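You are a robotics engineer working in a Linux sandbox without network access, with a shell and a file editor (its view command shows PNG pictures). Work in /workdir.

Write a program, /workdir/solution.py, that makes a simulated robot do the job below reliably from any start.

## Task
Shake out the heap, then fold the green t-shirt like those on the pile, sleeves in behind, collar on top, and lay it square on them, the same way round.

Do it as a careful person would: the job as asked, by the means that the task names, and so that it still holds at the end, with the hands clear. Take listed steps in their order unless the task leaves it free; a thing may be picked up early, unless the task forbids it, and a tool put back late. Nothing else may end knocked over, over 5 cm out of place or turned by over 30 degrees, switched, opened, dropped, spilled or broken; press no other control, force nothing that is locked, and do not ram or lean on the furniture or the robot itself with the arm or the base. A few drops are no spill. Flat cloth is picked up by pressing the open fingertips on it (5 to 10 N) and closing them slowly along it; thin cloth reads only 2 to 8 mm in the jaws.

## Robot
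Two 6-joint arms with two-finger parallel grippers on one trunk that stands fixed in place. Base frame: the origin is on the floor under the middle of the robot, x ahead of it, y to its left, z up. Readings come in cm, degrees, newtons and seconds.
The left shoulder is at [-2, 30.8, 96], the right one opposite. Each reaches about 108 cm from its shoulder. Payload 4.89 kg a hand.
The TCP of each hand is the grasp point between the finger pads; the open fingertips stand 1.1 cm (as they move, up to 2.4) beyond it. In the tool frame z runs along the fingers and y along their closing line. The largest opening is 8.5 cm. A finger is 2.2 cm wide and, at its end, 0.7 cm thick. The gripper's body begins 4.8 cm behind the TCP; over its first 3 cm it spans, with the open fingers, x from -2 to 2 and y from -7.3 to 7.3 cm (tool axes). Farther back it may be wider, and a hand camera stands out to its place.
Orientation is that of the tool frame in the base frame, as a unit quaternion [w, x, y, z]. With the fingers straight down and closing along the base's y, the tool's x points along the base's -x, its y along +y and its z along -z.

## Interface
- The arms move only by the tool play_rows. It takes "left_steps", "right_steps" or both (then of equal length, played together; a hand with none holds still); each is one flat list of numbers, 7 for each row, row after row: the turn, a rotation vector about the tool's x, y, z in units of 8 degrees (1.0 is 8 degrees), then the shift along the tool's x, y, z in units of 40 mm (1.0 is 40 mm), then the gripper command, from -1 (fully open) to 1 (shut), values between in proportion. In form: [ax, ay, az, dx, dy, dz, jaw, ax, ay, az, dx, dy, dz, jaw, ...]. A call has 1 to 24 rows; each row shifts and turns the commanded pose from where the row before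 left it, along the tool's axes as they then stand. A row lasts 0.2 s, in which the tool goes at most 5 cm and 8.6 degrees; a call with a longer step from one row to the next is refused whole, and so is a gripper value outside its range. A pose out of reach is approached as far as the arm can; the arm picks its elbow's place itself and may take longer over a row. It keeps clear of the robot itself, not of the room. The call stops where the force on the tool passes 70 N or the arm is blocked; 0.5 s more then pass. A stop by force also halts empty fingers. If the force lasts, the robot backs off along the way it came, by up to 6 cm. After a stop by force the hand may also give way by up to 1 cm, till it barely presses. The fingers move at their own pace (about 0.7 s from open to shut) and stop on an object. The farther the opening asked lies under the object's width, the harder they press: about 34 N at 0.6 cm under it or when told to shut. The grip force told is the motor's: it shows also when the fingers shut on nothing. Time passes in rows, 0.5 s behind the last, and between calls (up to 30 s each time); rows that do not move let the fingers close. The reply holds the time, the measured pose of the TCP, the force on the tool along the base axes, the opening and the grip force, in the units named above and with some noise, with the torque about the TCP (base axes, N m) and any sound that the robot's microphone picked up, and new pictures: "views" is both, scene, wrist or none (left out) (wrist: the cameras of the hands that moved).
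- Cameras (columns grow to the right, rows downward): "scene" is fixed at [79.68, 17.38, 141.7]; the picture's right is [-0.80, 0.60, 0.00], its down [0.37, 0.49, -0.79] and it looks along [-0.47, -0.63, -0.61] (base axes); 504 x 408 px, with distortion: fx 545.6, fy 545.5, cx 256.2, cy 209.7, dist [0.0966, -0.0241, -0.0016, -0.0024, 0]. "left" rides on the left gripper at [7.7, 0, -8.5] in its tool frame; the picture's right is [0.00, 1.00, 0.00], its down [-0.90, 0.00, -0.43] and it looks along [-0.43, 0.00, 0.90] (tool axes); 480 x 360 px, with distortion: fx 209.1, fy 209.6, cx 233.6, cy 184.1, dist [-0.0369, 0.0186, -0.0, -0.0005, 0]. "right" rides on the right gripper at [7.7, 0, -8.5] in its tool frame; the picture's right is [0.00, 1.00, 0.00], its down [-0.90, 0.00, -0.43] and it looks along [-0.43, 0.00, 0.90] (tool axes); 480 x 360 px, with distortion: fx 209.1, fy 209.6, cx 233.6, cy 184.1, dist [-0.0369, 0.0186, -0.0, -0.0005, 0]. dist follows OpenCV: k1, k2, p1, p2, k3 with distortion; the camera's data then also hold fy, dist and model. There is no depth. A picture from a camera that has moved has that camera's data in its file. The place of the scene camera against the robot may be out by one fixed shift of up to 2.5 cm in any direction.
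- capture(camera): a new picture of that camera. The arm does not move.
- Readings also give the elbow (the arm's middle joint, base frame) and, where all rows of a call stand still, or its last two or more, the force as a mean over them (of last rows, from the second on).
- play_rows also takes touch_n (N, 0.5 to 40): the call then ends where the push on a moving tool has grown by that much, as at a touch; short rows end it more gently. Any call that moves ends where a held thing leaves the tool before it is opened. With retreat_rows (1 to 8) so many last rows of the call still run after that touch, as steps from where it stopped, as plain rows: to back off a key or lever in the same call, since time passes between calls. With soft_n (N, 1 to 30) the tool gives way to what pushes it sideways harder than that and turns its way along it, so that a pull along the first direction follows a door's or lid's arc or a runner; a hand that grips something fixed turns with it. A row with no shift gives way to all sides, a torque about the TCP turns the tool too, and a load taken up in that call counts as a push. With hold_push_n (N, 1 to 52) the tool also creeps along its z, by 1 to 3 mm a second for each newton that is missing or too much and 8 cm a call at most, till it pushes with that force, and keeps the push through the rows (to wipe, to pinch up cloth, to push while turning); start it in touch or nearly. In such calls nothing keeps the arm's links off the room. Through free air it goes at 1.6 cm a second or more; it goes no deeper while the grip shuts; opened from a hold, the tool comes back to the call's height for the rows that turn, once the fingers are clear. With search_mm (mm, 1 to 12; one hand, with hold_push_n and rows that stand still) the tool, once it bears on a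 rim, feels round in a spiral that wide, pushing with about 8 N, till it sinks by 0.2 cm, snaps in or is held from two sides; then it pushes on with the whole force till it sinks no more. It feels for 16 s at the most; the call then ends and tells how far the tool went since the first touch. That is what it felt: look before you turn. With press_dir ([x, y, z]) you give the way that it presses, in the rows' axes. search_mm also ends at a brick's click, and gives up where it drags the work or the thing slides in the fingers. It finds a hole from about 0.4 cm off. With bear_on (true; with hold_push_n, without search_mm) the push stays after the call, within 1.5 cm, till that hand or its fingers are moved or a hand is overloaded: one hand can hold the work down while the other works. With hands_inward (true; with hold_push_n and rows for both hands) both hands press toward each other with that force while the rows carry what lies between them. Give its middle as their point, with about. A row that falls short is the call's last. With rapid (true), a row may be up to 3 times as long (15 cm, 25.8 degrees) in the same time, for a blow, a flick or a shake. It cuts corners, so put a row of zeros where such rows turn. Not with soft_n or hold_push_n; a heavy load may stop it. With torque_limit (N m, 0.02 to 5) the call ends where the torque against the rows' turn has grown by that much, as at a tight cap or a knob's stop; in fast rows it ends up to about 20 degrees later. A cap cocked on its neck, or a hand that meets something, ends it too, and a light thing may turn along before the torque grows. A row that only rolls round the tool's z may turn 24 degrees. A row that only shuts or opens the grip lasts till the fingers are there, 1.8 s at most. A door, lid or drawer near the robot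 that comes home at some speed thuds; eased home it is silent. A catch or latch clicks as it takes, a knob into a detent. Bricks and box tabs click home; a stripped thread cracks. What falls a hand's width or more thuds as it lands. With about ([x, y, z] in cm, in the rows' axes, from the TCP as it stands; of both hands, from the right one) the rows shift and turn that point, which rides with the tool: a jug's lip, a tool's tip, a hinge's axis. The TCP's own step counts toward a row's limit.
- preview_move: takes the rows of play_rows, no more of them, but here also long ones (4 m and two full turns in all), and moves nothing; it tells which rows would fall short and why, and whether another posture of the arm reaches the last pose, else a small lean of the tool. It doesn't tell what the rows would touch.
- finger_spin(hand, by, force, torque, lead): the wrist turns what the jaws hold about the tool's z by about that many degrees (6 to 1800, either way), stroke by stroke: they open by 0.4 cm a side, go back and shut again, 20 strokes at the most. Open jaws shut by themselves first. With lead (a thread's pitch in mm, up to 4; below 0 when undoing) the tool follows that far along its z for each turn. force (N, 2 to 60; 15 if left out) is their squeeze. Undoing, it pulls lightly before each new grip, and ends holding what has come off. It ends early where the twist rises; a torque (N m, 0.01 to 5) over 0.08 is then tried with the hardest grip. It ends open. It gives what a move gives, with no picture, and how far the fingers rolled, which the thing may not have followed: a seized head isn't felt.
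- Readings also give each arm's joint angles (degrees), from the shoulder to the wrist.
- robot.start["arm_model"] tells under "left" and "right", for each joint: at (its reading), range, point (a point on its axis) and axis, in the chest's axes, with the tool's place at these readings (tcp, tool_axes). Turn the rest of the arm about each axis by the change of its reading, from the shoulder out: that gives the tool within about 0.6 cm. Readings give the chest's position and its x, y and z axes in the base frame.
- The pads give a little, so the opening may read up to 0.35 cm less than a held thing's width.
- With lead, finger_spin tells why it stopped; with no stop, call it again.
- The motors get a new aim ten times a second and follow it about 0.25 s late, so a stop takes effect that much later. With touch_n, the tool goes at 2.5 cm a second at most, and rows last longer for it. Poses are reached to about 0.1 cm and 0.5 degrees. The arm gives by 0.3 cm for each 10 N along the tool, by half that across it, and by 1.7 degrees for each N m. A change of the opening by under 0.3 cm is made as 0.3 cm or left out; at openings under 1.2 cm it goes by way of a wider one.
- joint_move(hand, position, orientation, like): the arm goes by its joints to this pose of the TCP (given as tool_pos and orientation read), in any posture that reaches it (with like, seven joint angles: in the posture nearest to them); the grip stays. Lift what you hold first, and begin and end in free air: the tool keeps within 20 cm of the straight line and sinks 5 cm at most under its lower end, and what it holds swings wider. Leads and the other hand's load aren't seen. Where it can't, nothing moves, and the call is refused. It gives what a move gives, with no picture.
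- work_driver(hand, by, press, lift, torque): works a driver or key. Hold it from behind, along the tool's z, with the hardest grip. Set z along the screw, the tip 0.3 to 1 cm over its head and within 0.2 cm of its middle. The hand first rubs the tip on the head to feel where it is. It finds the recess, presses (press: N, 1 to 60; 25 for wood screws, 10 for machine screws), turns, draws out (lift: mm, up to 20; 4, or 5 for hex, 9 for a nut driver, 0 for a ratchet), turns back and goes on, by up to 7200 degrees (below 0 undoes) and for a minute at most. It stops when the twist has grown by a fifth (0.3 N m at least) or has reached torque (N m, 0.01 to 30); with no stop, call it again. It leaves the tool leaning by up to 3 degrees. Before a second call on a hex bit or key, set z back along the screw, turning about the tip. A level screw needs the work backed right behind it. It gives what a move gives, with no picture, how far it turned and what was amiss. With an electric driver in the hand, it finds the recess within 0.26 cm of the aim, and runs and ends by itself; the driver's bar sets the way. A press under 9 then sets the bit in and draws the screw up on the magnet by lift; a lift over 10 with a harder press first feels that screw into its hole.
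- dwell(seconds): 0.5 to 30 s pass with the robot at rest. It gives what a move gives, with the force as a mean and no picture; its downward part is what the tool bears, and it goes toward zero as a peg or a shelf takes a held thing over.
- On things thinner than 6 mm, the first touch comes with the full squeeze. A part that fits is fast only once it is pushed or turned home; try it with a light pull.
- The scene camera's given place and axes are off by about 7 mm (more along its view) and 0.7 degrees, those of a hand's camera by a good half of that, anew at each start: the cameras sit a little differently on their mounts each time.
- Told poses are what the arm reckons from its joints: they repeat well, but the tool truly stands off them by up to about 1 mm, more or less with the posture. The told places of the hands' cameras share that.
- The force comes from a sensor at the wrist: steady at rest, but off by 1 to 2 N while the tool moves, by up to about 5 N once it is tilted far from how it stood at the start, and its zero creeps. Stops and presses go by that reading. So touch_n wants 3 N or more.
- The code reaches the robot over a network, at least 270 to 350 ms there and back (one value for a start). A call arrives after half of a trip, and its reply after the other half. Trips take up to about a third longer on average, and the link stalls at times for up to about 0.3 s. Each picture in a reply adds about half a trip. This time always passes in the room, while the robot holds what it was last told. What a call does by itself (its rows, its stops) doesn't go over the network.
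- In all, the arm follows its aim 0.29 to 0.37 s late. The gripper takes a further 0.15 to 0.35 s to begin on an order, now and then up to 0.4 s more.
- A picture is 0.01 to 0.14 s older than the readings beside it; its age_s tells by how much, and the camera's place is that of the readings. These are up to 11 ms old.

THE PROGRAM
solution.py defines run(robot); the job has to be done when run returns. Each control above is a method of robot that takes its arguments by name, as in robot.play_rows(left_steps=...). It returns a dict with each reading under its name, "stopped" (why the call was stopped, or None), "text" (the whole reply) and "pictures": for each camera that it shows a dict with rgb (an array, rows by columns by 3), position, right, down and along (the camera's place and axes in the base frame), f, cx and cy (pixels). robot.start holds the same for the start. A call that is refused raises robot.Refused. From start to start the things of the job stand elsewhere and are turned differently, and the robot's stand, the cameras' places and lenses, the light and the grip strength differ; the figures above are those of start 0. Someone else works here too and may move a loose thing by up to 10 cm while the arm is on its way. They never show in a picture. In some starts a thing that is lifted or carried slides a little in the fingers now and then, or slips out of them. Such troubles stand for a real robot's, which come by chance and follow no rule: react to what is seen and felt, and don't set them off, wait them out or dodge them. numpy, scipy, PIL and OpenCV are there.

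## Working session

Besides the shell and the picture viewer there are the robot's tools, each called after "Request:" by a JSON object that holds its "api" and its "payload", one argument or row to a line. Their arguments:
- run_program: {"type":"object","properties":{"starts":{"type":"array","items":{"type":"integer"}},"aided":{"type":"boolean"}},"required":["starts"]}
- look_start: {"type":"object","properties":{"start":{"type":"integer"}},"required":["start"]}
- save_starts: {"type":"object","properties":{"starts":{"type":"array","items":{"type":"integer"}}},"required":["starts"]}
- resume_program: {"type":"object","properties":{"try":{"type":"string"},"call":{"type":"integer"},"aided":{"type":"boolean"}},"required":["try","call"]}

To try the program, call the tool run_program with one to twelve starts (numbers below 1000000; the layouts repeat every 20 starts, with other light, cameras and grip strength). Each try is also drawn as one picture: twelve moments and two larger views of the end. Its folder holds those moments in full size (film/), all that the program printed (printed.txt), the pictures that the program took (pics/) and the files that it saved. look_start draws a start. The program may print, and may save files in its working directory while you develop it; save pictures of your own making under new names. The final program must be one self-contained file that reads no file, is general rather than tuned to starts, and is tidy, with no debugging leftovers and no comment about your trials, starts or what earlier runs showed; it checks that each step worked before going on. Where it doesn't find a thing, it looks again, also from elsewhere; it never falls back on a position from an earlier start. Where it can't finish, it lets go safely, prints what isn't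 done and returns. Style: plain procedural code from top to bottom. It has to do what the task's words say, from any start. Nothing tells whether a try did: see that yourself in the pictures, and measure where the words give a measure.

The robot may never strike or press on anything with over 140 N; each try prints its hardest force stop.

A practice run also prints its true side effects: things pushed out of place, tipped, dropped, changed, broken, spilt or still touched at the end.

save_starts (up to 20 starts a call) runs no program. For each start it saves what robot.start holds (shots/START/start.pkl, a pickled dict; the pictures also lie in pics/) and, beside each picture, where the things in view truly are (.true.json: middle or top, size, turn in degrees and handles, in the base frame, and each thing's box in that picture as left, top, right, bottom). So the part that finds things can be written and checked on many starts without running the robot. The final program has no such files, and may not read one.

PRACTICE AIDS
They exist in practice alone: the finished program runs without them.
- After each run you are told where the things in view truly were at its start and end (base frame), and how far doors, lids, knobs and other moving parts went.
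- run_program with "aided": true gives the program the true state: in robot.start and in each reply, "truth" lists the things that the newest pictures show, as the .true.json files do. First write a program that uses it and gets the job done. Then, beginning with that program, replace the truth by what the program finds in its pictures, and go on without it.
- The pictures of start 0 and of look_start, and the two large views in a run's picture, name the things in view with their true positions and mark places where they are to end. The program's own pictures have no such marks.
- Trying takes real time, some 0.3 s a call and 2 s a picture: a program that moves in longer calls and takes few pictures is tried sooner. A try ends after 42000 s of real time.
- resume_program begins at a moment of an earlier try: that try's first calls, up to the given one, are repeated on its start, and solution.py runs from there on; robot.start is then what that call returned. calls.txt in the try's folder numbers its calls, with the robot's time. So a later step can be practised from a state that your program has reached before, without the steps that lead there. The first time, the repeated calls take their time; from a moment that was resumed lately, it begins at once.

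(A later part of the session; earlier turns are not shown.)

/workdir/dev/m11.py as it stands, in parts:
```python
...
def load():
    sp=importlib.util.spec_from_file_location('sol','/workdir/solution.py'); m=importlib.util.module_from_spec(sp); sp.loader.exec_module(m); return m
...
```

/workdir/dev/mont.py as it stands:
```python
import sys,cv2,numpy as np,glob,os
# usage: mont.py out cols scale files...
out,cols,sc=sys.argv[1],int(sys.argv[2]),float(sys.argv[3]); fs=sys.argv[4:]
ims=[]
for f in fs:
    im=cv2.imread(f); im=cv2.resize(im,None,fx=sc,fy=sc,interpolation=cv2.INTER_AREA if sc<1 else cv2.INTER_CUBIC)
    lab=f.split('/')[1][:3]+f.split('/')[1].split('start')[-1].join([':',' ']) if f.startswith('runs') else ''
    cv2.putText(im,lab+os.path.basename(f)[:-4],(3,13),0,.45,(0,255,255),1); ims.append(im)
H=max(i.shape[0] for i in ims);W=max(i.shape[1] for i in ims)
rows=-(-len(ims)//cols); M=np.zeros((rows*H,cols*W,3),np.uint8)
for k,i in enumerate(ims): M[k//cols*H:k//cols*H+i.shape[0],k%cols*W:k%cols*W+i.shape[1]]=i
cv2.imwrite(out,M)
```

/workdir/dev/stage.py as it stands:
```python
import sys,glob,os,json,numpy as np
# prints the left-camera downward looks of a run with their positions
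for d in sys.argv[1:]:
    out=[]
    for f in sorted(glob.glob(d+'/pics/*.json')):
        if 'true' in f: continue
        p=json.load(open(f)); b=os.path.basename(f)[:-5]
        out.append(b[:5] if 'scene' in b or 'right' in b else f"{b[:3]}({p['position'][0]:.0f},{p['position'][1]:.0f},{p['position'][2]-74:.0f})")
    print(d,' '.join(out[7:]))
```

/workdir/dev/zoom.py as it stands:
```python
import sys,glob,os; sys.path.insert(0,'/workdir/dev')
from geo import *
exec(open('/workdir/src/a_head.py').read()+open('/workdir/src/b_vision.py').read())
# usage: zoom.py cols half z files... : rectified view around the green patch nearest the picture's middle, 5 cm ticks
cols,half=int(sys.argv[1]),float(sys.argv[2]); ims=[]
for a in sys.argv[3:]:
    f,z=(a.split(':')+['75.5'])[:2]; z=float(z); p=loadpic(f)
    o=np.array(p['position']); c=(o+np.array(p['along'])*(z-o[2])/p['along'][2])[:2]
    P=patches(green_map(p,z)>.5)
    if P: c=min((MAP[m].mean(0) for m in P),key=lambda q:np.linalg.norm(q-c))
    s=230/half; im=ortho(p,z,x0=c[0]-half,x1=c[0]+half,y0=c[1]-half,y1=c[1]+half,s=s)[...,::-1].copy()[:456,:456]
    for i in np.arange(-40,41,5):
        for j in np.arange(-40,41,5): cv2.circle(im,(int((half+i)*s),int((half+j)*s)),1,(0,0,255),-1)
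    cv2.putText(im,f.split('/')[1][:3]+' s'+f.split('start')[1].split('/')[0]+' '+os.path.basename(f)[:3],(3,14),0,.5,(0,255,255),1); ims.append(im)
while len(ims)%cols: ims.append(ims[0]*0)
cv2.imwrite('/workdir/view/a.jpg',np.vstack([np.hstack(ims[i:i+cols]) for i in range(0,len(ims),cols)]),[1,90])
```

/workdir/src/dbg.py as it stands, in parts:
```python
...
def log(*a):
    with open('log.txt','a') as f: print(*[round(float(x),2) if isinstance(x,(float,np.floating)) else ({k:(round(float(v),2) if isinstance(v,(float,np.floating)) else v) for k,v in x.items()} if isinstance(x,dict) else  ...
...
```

```bash
cd /workdir; cat > dev/stk.py <<'E'
import sys,glob,os,json
top=[];side=[]
for d in sys.argv[1:]:
    fs=[f for f in sorted(glob.glob(d+'/pics/*_left.json')) if 'true' not in f]; H=[json.load(open(f))['position'][2]-74 for f in fs]
    for k in range(len(fs)-1):
        if abs(H[k]-56)<.6 and abs(H[k+1]-28)<.6: top.append(fs[k][:-4]+'png:80.5'); side.append(fs[k+1][:-4]+'png')
os.system('python3 dev/zoom.py 4 24 '+' '.join(top)); os.system('python3 dev/mont.py view/b.jpg 4 1 '+' '.join(side))
E
python3 dev/stk.py runs/020*
```

```text
(no output)
```

View /workdir/view/a.jpg

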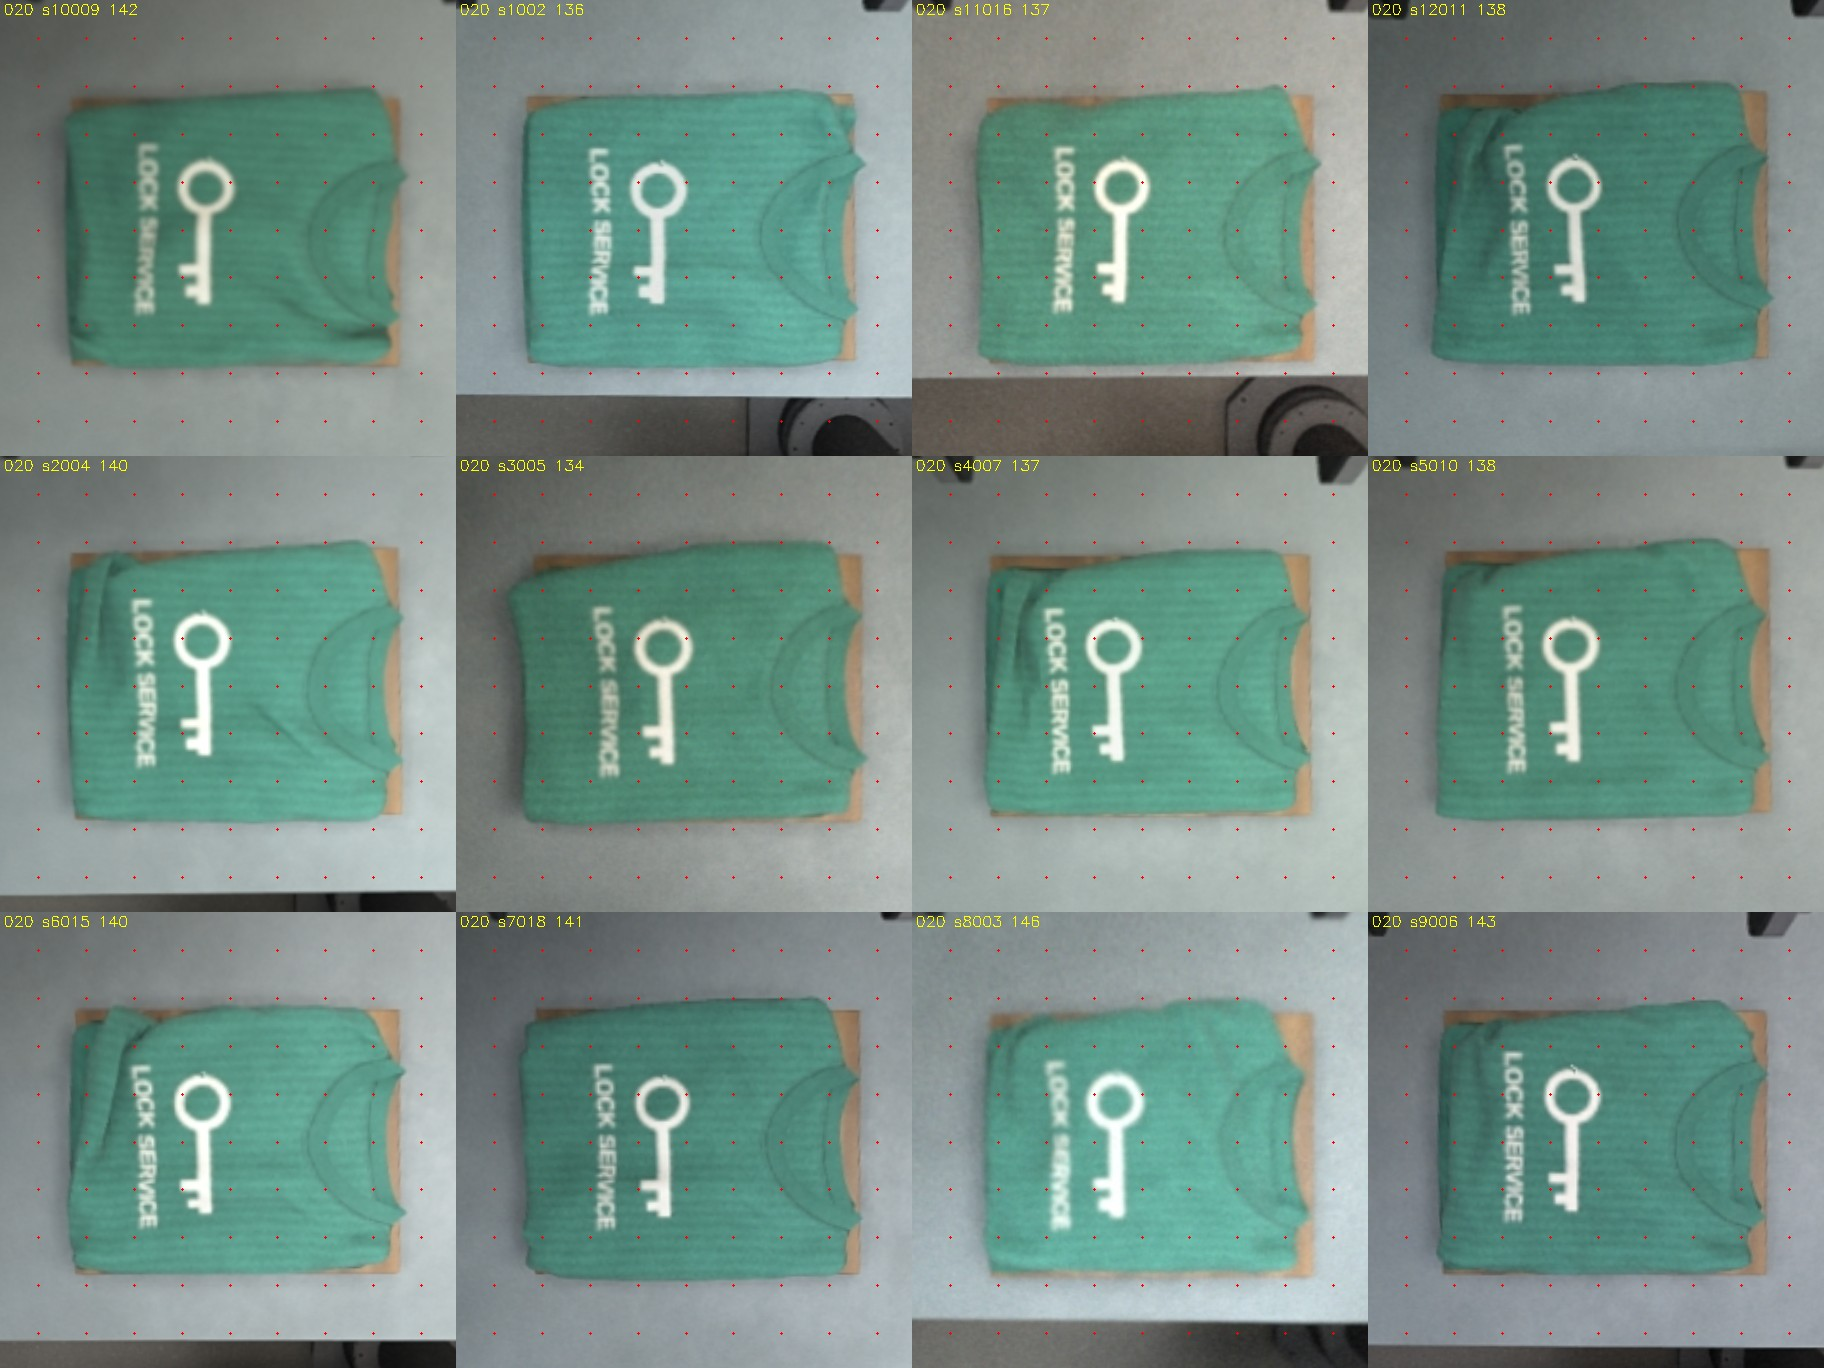

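```bash
cd /workdir; cat > dev/h3.py <<'E'
import sys,re,ast,numpy as np,glob
np.set_printoptions(precision=1,suppress=True,linewidth=200)
for d in sys.argv[1:]:
    L=open(d+'/log.txt').read().split('\n')
    for i,l in enumerate(L):
        if l.startswith('over') and 'T over' in L[i+1]:
            P=[np.array(ast.literal_eval(x)) for x in re.findall(r'[lr] (\[[^\]]*\])',l)]
            g=re.findall(r'gap ([\d.]+)',l)
            t=L[i+1]; own=np.array(ast.literal_eval(re.search(r'own (\[\[.*?\]\])',t).group(1))); neck=np.array(ast.literal_eval(re.search(r'neck (\[.*?\])',t).group(1))); C=np.array(ast.literal_eval(re.search(r'corners (\[\[.*?\]\])',t).group(1)))
            e=P[0]-P[1]; w=np.linalg.norm(e); e/=w; n=np.array([e[1],-e[0],0]); n/=np.linalg.norm(n); dn=np.cross(e,n); dn*=-np.sign(dn[2]); F=np.array([n,-e,dn])
            f=lambda q:(q-P[1])@F.T
            c=f(C); c=c[(c[:,1]<-20)&(c[:,2]>15)]+(0,w,0)
            k=max(k for k in range(i) if L[k].startswith('HALF')); n_p=sum(x.startswith('pinched') for x in L[k:i])
            print(d[5:].ljust(15),'w %.1f'%w,n_p,g,'H2',f(own[0]),'S2',f(own[3]),'neck',f(neck),'foldcorner',c.ravel())
E
python3 dev/h3.py runs/016* runs/020*; python3 dev/stage.py runs/020_start4007 runs/020_start6015; sed -n '/MISHAP/,$p' runs/020_start4007/log.txt | cut -c1-250
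```

```text
016_start20     w 28.4 1 ['0.67', '0.67'] H2 [-0.3 -3.2 41.6] S2 [  1.5 -10.7  48.2] neck [ 2.7  3.  13.3] foldcorner [ 5.1 -1.7 33.9]
016_start21     w 28.4 3 ['0.44', '0.72'] H2 [-1.9 -0.6 39.6] S2 [ 1.4 -7.3 46.7] neck [ 2.1  4.3 11.3] foldcorner [ 4.3 -0.4 36.7]
016_start26     w 29.6 2 ['0.57', '0.49'] H2 [-4.  -4.4 38.7] S2 [ 0.1 -8.1 46. ] neck [ 3.   2.8 10.4] foldcorner [ 5.7  0.1 34.4]
016_start28     w 28.2 3 ['0.51', '0.68'] H2 [-2.   0.7 37.3] S2 [ 3.5 -8.5 47.1] neck [-1.   2.7 11.6] foldcorner [ 4.1 -0.5 35.4]
016_start29     w 26.3 2 ['0.72', '0.76'] H2 [ 0.  -0.4 40.9] S2 [ 1.7 -5.4 47.1] neck [-0.4  1.7 13.5] foldcorner []
016_start31     w 27.8 1 ['0.7', '0.61'] H2 [ 1.  -3.8 38.7] S2 [ 0.9 -7.1 45.5] neck [-1.2  1.2 11.5] foldcorner [ 5.  -0.2 33. ]
016_start32     w 29.1 2 ['0.44', '0.48'] H2 [-1.4 -0.  39.8] S2 [ 2.5 -7.  48. ] neck [ 0.6  4.  12. ] foldcorner [ 3.  -0.2 37.5]
016_start33     w 28.5 1 ['0.48', '0.6'] H2 [-0.5 -2.3 41. ] S2 [ 1.6 -8.7 47.5] neck [ 3.4  2.1 11.8] foldcorner [ 3.9 -1.3 35.5]
016_start34     w 31.0 1 ['0.53', '0.49'] H2 [-6.6 -8.  39.6] S2 [  2.4 -11.6  48.6] neck [-0.2  1.7 13.6] foldcorner [ 6.2 -0.4 35.1]
016_start36     w 30.4 3 ['0.68', '0.6'] H2 [-1.6  2.9 34.6] S2 [ 2.2 -4.7 43.3] neck [1.2 1.5 6.9] foldcorner []
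016_start39     w 28.3 1 ['0.64', '0.52'] H2 [-4.4 -7.6 38.4] S2 [ 2.9 -9.7 46.8] neck [-2.4  1.3 12.4] foldcorner [ 6.4 -0.  33.9]
020_start10009  w 28.6 1 ['0.63', '0.76'] H2 [-1.3  0.8 40.1] S2 [ 0.6 -8.2 47.5] neck [ 1.4  2.9 12. ] foldcorner [ 6.5  5.5 35.6]
020_start1002   w 28.6 1 ['0.67', '0.7'] H2 [-1.   4.1 38.1] S2 [ 1.3 -8.7 47.5] neck [ 1.2  3.7 12.2] foldcorner [ 4.7  2.3 34.6]
020_start11016  w 28.3 1 ['0.67', '0.67'] H2 [-0.5 -2.  40.9] S2 [ 0.8 -7.7 47.3] neck [ 1.7  4.  11.8] foldcorner [ 2.6  0.7 34.3  5.3  0.6 34.7]
020_start12011  w 27.6 1 ['0.55', '0.53'] H2 [ 0.9  1.  39.1] S2 [ 2.3 -7.4 47.2] neck [ 3.1  4.2 11.8] foldcorner [ 3.8  5.1 33.9]
020_start2004   w 29.0 1 ['0.65', '0.79'] H2 [-3.2 -0.8 40.2] S2 [ 0.2 -8.5 47.7] neck [ 1.1  3.3 12.2] foldcorner [ 5.9  2.  35.1]
020_start3005   w 27.4 1 ['0.75', '0.8'] H2 [-1.5  0.8 38.4] S2 [ 1.5 -9.3 46.5] neck [ 1.1  5.  12.6] foldcorner [ 4.4  4.5 35.1]
020_start4007   w 28.6 1 ['0.72', '0.64'] H2 [ 0.4 -0.5 39.5] S2 [  3.2 -10.5  46.8] neck [ 1.   2.5 12.4] foldcorner [ 5.5  3.6 33.9]
020_start5010   w 28.8 1 ['0.77', '0.64'] H2 [-1.3 -1.2 39.2] S2 [ 2.3 -9.5 47.1] neck [ 1.3  2.8 12.2] foldcorner [ 0.7  1.5 34.5]
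020_start6015   w 28.8 1 ['0.65', '0.65'] H2 [-0.  -1.4 39. ] S2 [  2.2 -10.5  46. ] neck [ 1.6  3.6 12.2] foldcorner [ 5.3  4.6 33.4]
020_start7018   w 28.5 1 ['0.68', '0.71'] H2 [-0.6  0.5 39.2] S2 [ 1.8 -9.1 47.4] neck [ 1.5  3.5 12.5] foldcorner [ 0.3 -0.1 35.   3.3  0.1 35.7]
020_start8003   w 28.6 1 ['0.55', '0.47'] H2 [-2.3 -3.5 39.9] S2 [ 2.  -9.5 46.6] neck [ 1.5  2.6 11.5] foldcorner [ 5.8  3.2 32.7]
020_start9006   w 28.3 1 ['0.59', '0.65'] H2 [-2.7  1.4 40.5] S2 [ 1.3 -7.9 47.5] neck [ 0.8  3.8 12.3] foldcorner [ 6.   3.9 33.6]
runs/020_start4007 018(51,63,54) 030(68,61,54) 039(52,78,54) 042(55,12,64) 044(68,17,40) 058_r 060_r 063_r 074(54,22,58) 089(58,26,66) 101_s 110(54,3,56) 112(52,80,54) 120(52,44,54) 128_s 137(52,45,56) 139(52,75,28) 141_s 144(50,5,64) 146(52,8,64) 148(58,43,64) 159(54,10,64) 161(52,45,54) 168(52,78,54) 170(51,8,64) 172(73,11,40) 181_r 183_r 185_r 195(54,22,58) 196_s 205(56,15,64) 207(52,79,54) 209(54,11,64) 211(75,29,40) 222_r 224_r 226_r 236(54,22,58) 237_s 245(56,15,64) 248(52,80,54) 250(56,15,64) 252(77,29,40) 261_r 263_r 265_r 274(54,22,58) 275_s 288(66,50,54) 294(50,64,54)
runs/020_start6015 017(58,66,54) 030(63,47,54) 038(68,61,54) 047(52,77,54) 049(55,13,64) 052(72,16,40) 063_r 065_r 068_r 079(54,21,58) 094(57,25,66) 104_s 113(53,2,56) 115(52,79,54) 123(52,45,54) 131_s 140(52,46,56) 142(52,76,28) 144_s 147(51,5,64) 149(52,7,64) 151(58,42,64) 164(54,10,64) 166(52,46,54) 173(52,77,54) 175(52,8,64) 177(72,13,40) 189_r 191_r 193_r 203(54,21,58) 204_s 213(56,15,64) 215(52,78,54) 217(54,11,64) 219(76,28,40) 228_r 230_r 232_r 244(54,21,58) 245_s 258(57,59,54) 264(61,80,54) 271(58,67,54)
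MISHAP fold_shirt: the folded shirt does not lie smooth and square on the pile t 340.2 | l [52.17, 74.74, 108.93] F[0.7, 0.7, -0.1] gap 8.48 g 0.1 j -49.0 | r [47.94, -34.93, 116.12] F[0.6, 0.1, -0.5] gap 8.52 g 0.0 j -8.4
   T  own [[54.3, 30.2, 79.0], [47.5, 30.8, 79.0], [60.2, 41.2, 80.3], [50.2, 41.4, 78.9]] neck [52.5, 28.3, 79.0] open 0.26 top 84.3 corners [[40.2, 61.2, 80.0], [39.5, 29.1, 80.4], [67.1, 30.1, 80.0], [64.3, 58.0, 81.8]]
pinched t 365.6 | l [52.13, 45.0, 82.18] F[-0.8, 0.8, 7.0] gap 0.2 g 39.8 j -20.2 | r [47.94, -34.94, 116.12] F[0.6, -0.1, -0.4] gap 8.52 g 0.1 j -8.4
  pile {'middle': array([52.24, 44.88]), 'angle': -88.94, 'size': array([34.19, 27.21]), 'fullness': 0.98} (array([52.72, 27.54]), np.float64(-88.52090686836401)) (np.float64(0.9), np.float64(0.25), np.float32(49.234932)) ([52.5, 44.1, 77.8], -89.0)
PUSH from [ 52.24  44.88 -88.94] to [ 52.   77.5 -90. ] via [ 52.   77.5 -90. ]
down t 402.6 | l [52.34, 21.86, 75.37] F[-0.2, 0.5, -0.7] gap 8.52 g 0.0 j 104.2 | r [47.94, -34.93, 116.13] F[0.1, -0.4, 0.0] gap 8.52 g 0.0 j -8.4
pushed t 408.4 | l [51.88, 57.79, 75.38] F[0.2, -5.0, -0.6] gap 8.52 g 0.1 j 58.8 | r [47.95, -34.95, 116.12] F[-0.1, -0.2, -0.6] gap 8.52 g 0.0 j -8.4
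  pile {'middle': array([51.89, 79.3 ]), 'angle': -89.4, 'size': array([34.2, 27.3]), 'fullness': 0.98} (array([52.24, 61.94]), np.float64(-89.05635085623918)) (np.float64(0.9), np.float64(0.275), np.float32(46.932083)) ([52.1, 78.5, 77.8], -89.0)
   T corner own [[49.9, -1.7, 74.5], [54.8, -1.4, 74.8], [42.0, 6.8, 77.1], [61.3, -0.9, 77.2]] neck [54.8, -2.6, 80.5] open 0.18 top 83.6 corners [[44.6, -3.2, 77.7], [61.6, -7.2, 76.7], [74.1, 11.8, 76.0], [45.3, 15.8, 76.5]]
CORNER [72.54 11.19] [30.54  4.39]
pinched t 432.9 | l [72.52, 11.07, 76.75] F[1.2, -0.3, 7.3] gap 0.36 g 40.1 j 14.4 | r [47.93, -34.93, 116.13] F[0.4, -0.6, -0.4] gap 8.52 g 0.0 j -8.4
high t 441.3 | l [61.83, 12.93, 170.54] F[-2.6, -0.6, 0.4] gap 0.36 g 39.6 j -3.6 | r [37.66, -0.32, 111.03] F[-3.1, 0.9, 2.2] gap 8.52 g 0.1 j 16.1
   T hang own [[64.6, 13.7, 118.0], [68.5, 13.6, 116.9], [62.6, 18.6, 134.7], [70.0, 7.5, 140.1]] neck [59.0, 7.7, 147.9] open 0.09 top 172.1 corners [[55.6, 6.0, 134.3], [66.6, 0.5, 141.6], [75.9, 12.7, 110.1], [56.7, 18.9, 137.1]]
TIP [ 70.25   9.86 104.96] [  5.65  -3.84 -13.04]
air grasp t 463.5 | l [61.81, 12.93, 170.54] F[-2.7, -0.6, 0.5] gap 0.36 g 40.2 j -3.8 | r [71.71, 11.53, 106.27] F[-3.1, 1.8, 1.1] gap 0.2 g 39.9 j -9.7
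spread t 467.5 | l [52.06, 40.96, 131.88] F[-1.0, -1.7, 0.1] gap 0.36 g 39.6 j -19.7 | r [51.8, -21.97, 131.98] F[-1.2, 1.8, 0.6] gap 0.2 g 39.8 j -84.1
   T diag own [[73.7, -8.7, 76.6], [78.2, -9.7, 78.7], [65.4, 25.7, 74.1], [66.3, 16.2, 79.3]] neck [66.6, 26.8, 77.6] open 0.36 top 86.5 corners [[59.9, 32.0, 74.2], [81.5, -23.5, 84.1], [81.5, -23.5, 84.1], [83.8, 42.1, 76.2]]
DIAG [65.02 -2.96] 209.46 -1 0.7 [ -1.58 -29.76]
MISHAP fold_shirt: the shirt has not fallen open t 482.9 | l [60.13, 21.41, 122.21] F[1.1, 0.2, -0.9] gap 8.52 g 0.0 j 7.0 | r [81.54, -21.94, 83.97] F[0.3, -0.6, -0.8] gap 0.2 g 40.0 j -85.0
   T  own [[73.7, -8.7, 76.6], [78.2, -9.7, 78.6], [65.4, 25.7, 74.1], [66.3, 16.2, 79.3]] neck [66.6, 26.8, 77.6] open 0.36 top 86.5 corners [[59.9, 32.0, 74.2], [81.5, -23.5, 84.1], [81.5, -23.5, 84.1], [83.8, 42.1, 76.2]]
  pile {'middle': array([51.89, 79.32]), 'angle': -89.32, 'size': array([34.21, 27.31]), 'fullness': 0.98} (array([52.05, 61.95]), np.float64(-89.24397051765472)) (np.float64(0.925), np.float64(0.275), np.float32(47.01158)) ([52.1, 78.5, 77.8], -89.0
   T corner own [[60.8, 20.9, 75.6], [64.2, 19.9, 75.3], [49.7, 3.3, 74.6], [46.3, 16.1, 74.1]] neck [40.6, -2.2, 74.2] open 0.24 top 84.1 corners [[34.8, 6.4, 75.8], [50.0, -7.5, 75.3], [77.3, 26.3, 75.6], [74.6, 31.0, 76.3]]
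CORNER [74.96 29.11] [25.26 25.81]
slack t 539.5 | l [75.07, 29.12, 76.68] F[0.5, -1.2, 8.5] gap 0.72 g 7.3 j -0.4 | r [48.02, -34.91, 116.08] F[0.3, -0.1, -0.3] gap 8.52 g 0.1 j -8.8
pinched t 543.9 | l [75.01, 29.1, 76.77] F[0.0, 0.2, 0.8] gap 0.44 g 39.8 j -0.4 | r [48.03, -34.9, 116.08] F[0.2, 0.4, -0.4] gap 8.52 g 0.0 j -8.8
high t 551.6 | l [62.04, 12.96, 170.41] F[-2.2, -1.1, 0.8] gap 0.4 g 39.8 j -4.0 | r [37.62, -0.2, 110.89] F[-3.1, 1.6, 2.0] gap 8.52 g 0.1 j 16.3
   T hang own [[64.3, 13.9, 153.0], [64.7, 13.5, 152.6], [60.5, 8.9, 109.8], [71.6, 8.8, 111.4]] neck [62.4, 15.3, 109.4] open 0.09 top 172.6 corners [[52.6, 14.7, 113.3], [61.1, 2.0, 122.1], [72.7, 9.5, 112.1], [71.2, 22.8, 113.6]]
TIP [ 65.18   8.32 100.46] [  0.88  -5.58 -52.54]
air grasp t 572.5 | l [62.09, 12.89, 170.4] F[-2.4, -1.3, 0.4] gap 0.4 g 39.7 j -4.0 | r [66.82, 9.81, 102.03] F[-3.1, 2.6, 1.0] gap 0.32 g 39.3 j -9.2
spread t 576.5 | l [52.1, 42.77, 131.84] F[-1.1, -2.1, 0.2] gap 0.4 g 40.5 j -21.7 | r [51.91, -23.8, 131.89] F[-1.6, 2.5, 1.0] gap 0.32 g 39.1 j -86.8
   T diag own [[73.4, 27.4, 74.5], [74.6, 27.2, 74.6], [59.8, -5.3, 74.8], [64.8, -4.5, 74.4]] neck [77.5, -13.5, 76.9] open 0.3 top 85.9 corners [[62.9, -11.2, 74.1], [81.8, -24.1, 80.7], [84.3, 44.7, 77.0], [81.5, 44.9, 76.2]]
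DIAG [84.95 21.91] 5.05 -1 0.6 [ 7.45 35.41]
MISHAP fold_shirt: the shirt has not fallen open t 591.1 | l [60.02, 21.49, 122.17] F[0.8, 0.9, -0.9] gap 8.52 g 0.1 j 7.0 | r [81.69, -23.75, 83.87] F[0.4, 0.4, -0.4] gap 0.32 g 39.4 j -86.5
   T  own [[73.4, 27.4, 74.5], [74.6, 27.2, 74.6], [59.8, -5.3, 74.8], [64.8, -4.5, 74.4]] neck [77.5, -13.5, 76.9] open 0.3 top 85.9 corners [[62.9, -11.2, 74.1], [81.9, -24.1, 80.7], [84.3, 44.7, 77.0], [81.5, 44.9, 76.2]]
  pile {'middle': array([51.94, 79.36]), 'angle': -88.99, 'size': array([34.2 , 27.26]), 'fullness': 0.98} (array([52.16, 61.99]), np.float64(-89.20133112114539)) (np.float64(0.875), np.float64(0.25), np.float32(46.652683)) ([52.1, 78.5, 77.8], -89.0
   T corner own [[48.8, 4.7, 75.9], [49.1, 5.7, 76.3], [62.0, 6.2, 82.9], [63.1, 3.8, 76.2]] neck [70.3, 16.2, 76.2] open 0.21 top 85.2 corners [[42.5, 9.6, 75.9], [53.6, -3.4, 76.6], [76.1, 10.2, 74.8], [77.8, 30.0, 76.3]]
CORNER [77.3 28.5] [15.3 22.3]
pinched t 644.7 | l [77.3, 28.54, 76.93] F[0.9, -1.1, 7.4] gap 0.84 g 8.3 j 0.1 | r [48.31, -35.06, 116.11] F[0.6, 0.1, 0.1] gap 8.52 g 0.0 j -9.3
high t 652.6 | l [62.09, 13.73, 170.67] F[-2.1, -1.1, -0.1] gap 0.4 g 38.5 j -3.6 | r [37.59, -0.33, 110.79] F[-3.3, 1.0, 2.6] gap 8.52 g 0.0 j 16.2
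   T hang own [[63.1, 15.8, 113.9], [60.0, 13.3, 115.5], [62.5, 16.1, 140.3], [71.8, 13.4, 140.7]] neck [64.4, 9.1, 156.7] open 0.08 top 172.7 corners [[54.9, 13.0, 148.9], [68.7, 1.4, 139.0], [74.4, 9.0, 141.9], [63.6, 21.1, 107.3]]
TIP [ 67.13  16.29 101.96] [  4.03   0.49 -11.94]
air grasp t 672.1 | l [62.08, 13.8, 170.63] F[-2.7, -0.5, 0.4] gap 0.4 g 38.9 j -3.6 | r [68.74, 17.92, 103.4] F[-2.6, 2.6, 1.5] gap 0.24 g 40.1 j -6.3
spread t 676.2 | l [52.01, 42.28, 132.01] F[-1.5, -1.7, 0.3] gap 0.4 g 38.9 j -21.0 | r [51.8, -23.37, 131.98] F[-0.9, 2.6, 0.8] gap 0.24 g 39.6 j -86.2
   T diag own [[71.1, -12.2, 76.4], [71.1, -11.1, 76.0], [66.0, 27.3, 74.1], [81.8, 12.5, 74.3]] neck [78.8, 29.2, 77.0] open 0.3 top 86.8 corners [[65.6, 33.9, 74.2], [71.9, -15.6, 74.5], [81.8, -25.0, 83.8], [84.7, 42.7, 74.5]]
DIAG [ 75.71 -19.11] 211.94 -1 0.48 [ -3.09 -48.31]
MISHAP fold_shirt: the shirt has not fallen open t 691.0 | l [60.02, 21.64, 122.41] F[0.9, 0.8, -0.4] gap 8.52 g 0.0 j 6.5 | r [81.82, -23.18, 83.95] F[0.6, 0.3, -0.4] gap 0.24 g 39.9 j -85.9
   T  own [[71.1, -12.2, 76.4], [71.1, -11.1, 76.0], [66.0, 27.3, 74.1], [81.8, 12.5, 74.3]] neck [78.8, 29.2, 77.0] open 0.3 top 86.8 corners [[65.6, 33.9, 74.2], [71.9, -15.6, 74.5], [81.8, -25.0, 83.8], [84.7, 42.7, 74.5]]
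PUSH from [ 51.94  79.36 -88.99] to [50.44 64.09 -1.19] via [ 66  50 -40]
down t 724.3 | l [42.17, 102.3, 75.28] F[0.9, 0.3, 0.6] gap 8.52 g 0.1 j -160.0 | r [47.99, -34.93, 116.0] F[0.7, 0.2, 0.2] gap 8.52 g 0.0 j -8.9
pushed t 730.1 | l [44.84, 55.37, 75.34] F[-3.9, 3.6, 0.6] gap 8.52 g 0.1 j -84.6 | r [47.98, -34.91, 116.01] F[0.8, 0.3, 0.1] gap 8.52 g 0.0 j -8.9
  pile {'middle': array([65.69, 50.69]), 'angle': -39.21, 'size': array([34.12, 27.32]), 'fullness': 0.98} (array([79.11, 39.5 ]), np.float64(-39.13210450941182)) (np.float64(0.925), np.float64(0.15), np.float32(48.366566)) ([66.4, 50.2, 77.8], -40.0
PUSH from [ 65.69  50.69 -39.21] to [50.44 64.09 -1.19] via [50.44 64.09 -1.19]
down t 747.6 | l [89.48, 43.37, 75.33] F[0.4, 0.8, -0.6] gap 8.52 g 0.1 j 133.4 | r [48.0, -34.94, 116.02] F[1.0, 0.1, -0.2] gap 8.52 g 0.0 j -9.0
pushed t 753.4 | l [70.28, 72.94, 75.21] F[6.5, -0.9, 1.0] gap 8.56 g 0.7 j 144.3 | r [48.01, -34.94, 116.01] F[0.4, -0.1, -0.4] gap 8.52 g 0.1 j -9.0
  pile {'middle': array([48.5 , 63.73]), 'angle': -0.55, 'size': array([34.13, 27.22]), 'fullness': 0.99} (array([65.84, 63.72]), np.float64(-0.040984881977010446)) (np.float64(0.95), np.float64(0.15), np.float32(48.64872)) ([49.3, 63.7, 77.8], -1.0)
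END t 765.2 | l [47.95, 62.01, 115.98] F[0.4, 0.3, -0.6] gap 8.52 g 0.0 j -42.1 | r [48.01, -34.92, 116.01] F[0.4, -0.1, -0.2] gap 8.52 g 0.0 j -9.0
```

View /workdir/view/b.jpg

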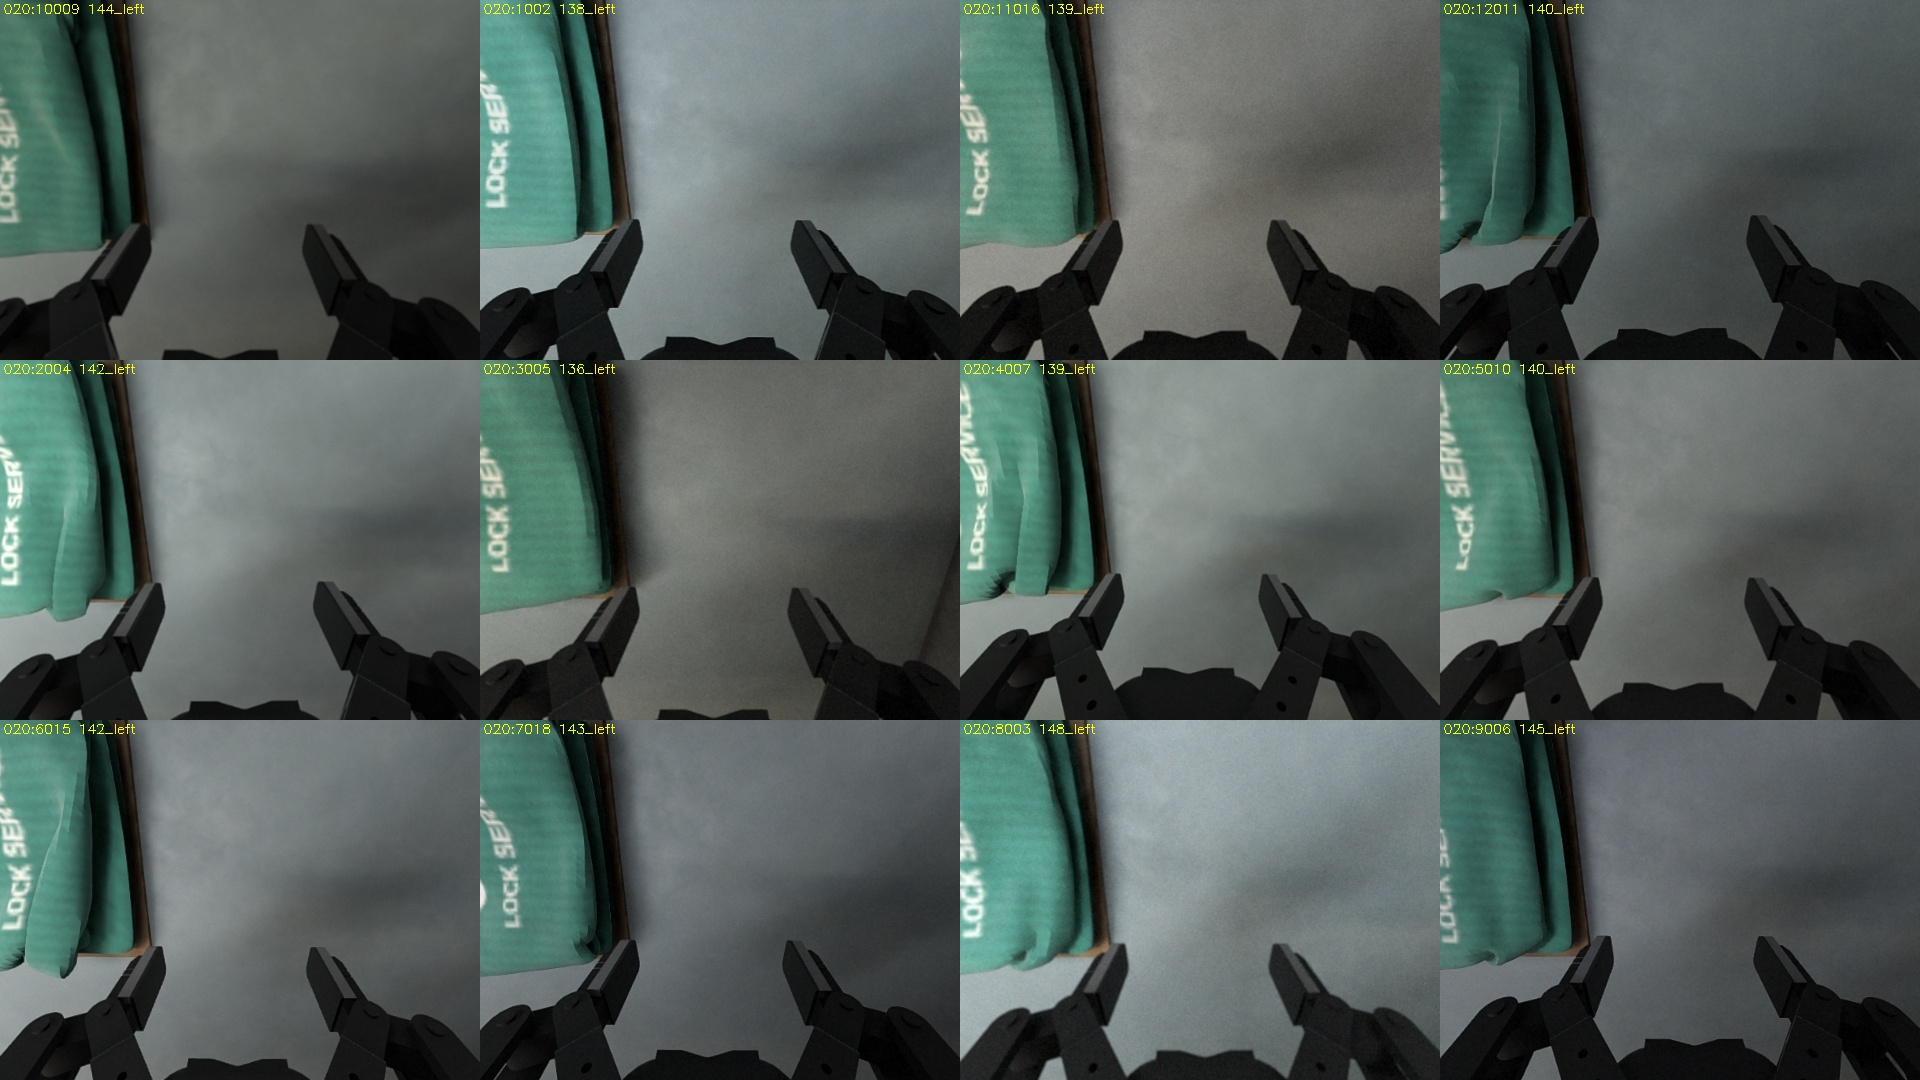

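```bash
cd /workdir; ls; ls src dev runs | head -150; wc -l src/*.py solution.py; cat dev/build.sh; cat dev/e12.py
```

```text
dev
old
pics
runs
shots
solution.py
src
start0
view
dev:
arm.py
build.sh
e1.py
e10.py
e10a.py
e11.py
e12.py
e2.py
e3.py
e4.py
e5.py
e6.py
e7.py
e8a.py
e9.py
geo.py
h1.py
h2.py
h3.py
kin.py
lib.py
lib2.py
lib3.py
m10.py
m11.py
m5.py
m6.py
m9.py
mock.py
mock.sh
mont.py
mx.py
ov.py
st2.py
stage.py
stages.py
stk.py
v1.py
v2.py
v3.py
v4.py
v5.py
v6.py
v7.py
v8.py
v9.py
x1.py
x2.py
x3.py
x_base.py
xv.py
zoom.py

runs:
002_start1
003_start0
004_start0
004_start12
004_start5
005_start11
005_start12
005_start14
005_start15
005_start16
005_start17
005_start18
005_start19
005_start3
005_start6
005_start7
005_start9
006_start11
006_start12
006_start14
006_start15
006_start16
006_start18
006_start19
006_start6
006_start7
006_start9
007_start11
007_start12
007_start14
007_start15
007_start16
007_start18
007_start19
007_start3
007_start6
007_start7
007_start9
008_start0
008_start1
008_start11
008_start12
008_start14
008_start15
008_start16
008_start18
008_start19
008_start3
008_start6
008_start9
009_start0
009_start1
009_start11
009_start12
009_start15
009_start3
009_start6
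010_start1
010_start11
010_start12
010_start15
010_start16
010_start19
010_start3
010_start9
011_start0
011_start1
011_start11
011_start12
011_start14
011_start15
011_start18
011_start19
011_start3
011_start6
011_start7
011_start9
012_start0
012_start1
012_start10
012_start13
012_start16
012_start17
012_start19
012_start2
012_start3
012_start4
012_start5
012_start8
013_start0
013_start1
013_start11
013_start12
013_start13
013_start14
    72 src/a_head.py
   221 src/b_vision.py
   229 src/c_motion.py
   140 src/d_pile.py
    23 src/dbg.py
   399 src/e_fold.py
  1085 solution.py
  2169 total
#!/bin/sh
cd /workdir && cat src/a_head.py src/b_vision.py src/c_motion.py src/d_pile.py src/e_fold.py src/dbg.py $1 > solution.py
LAST_START=620
```

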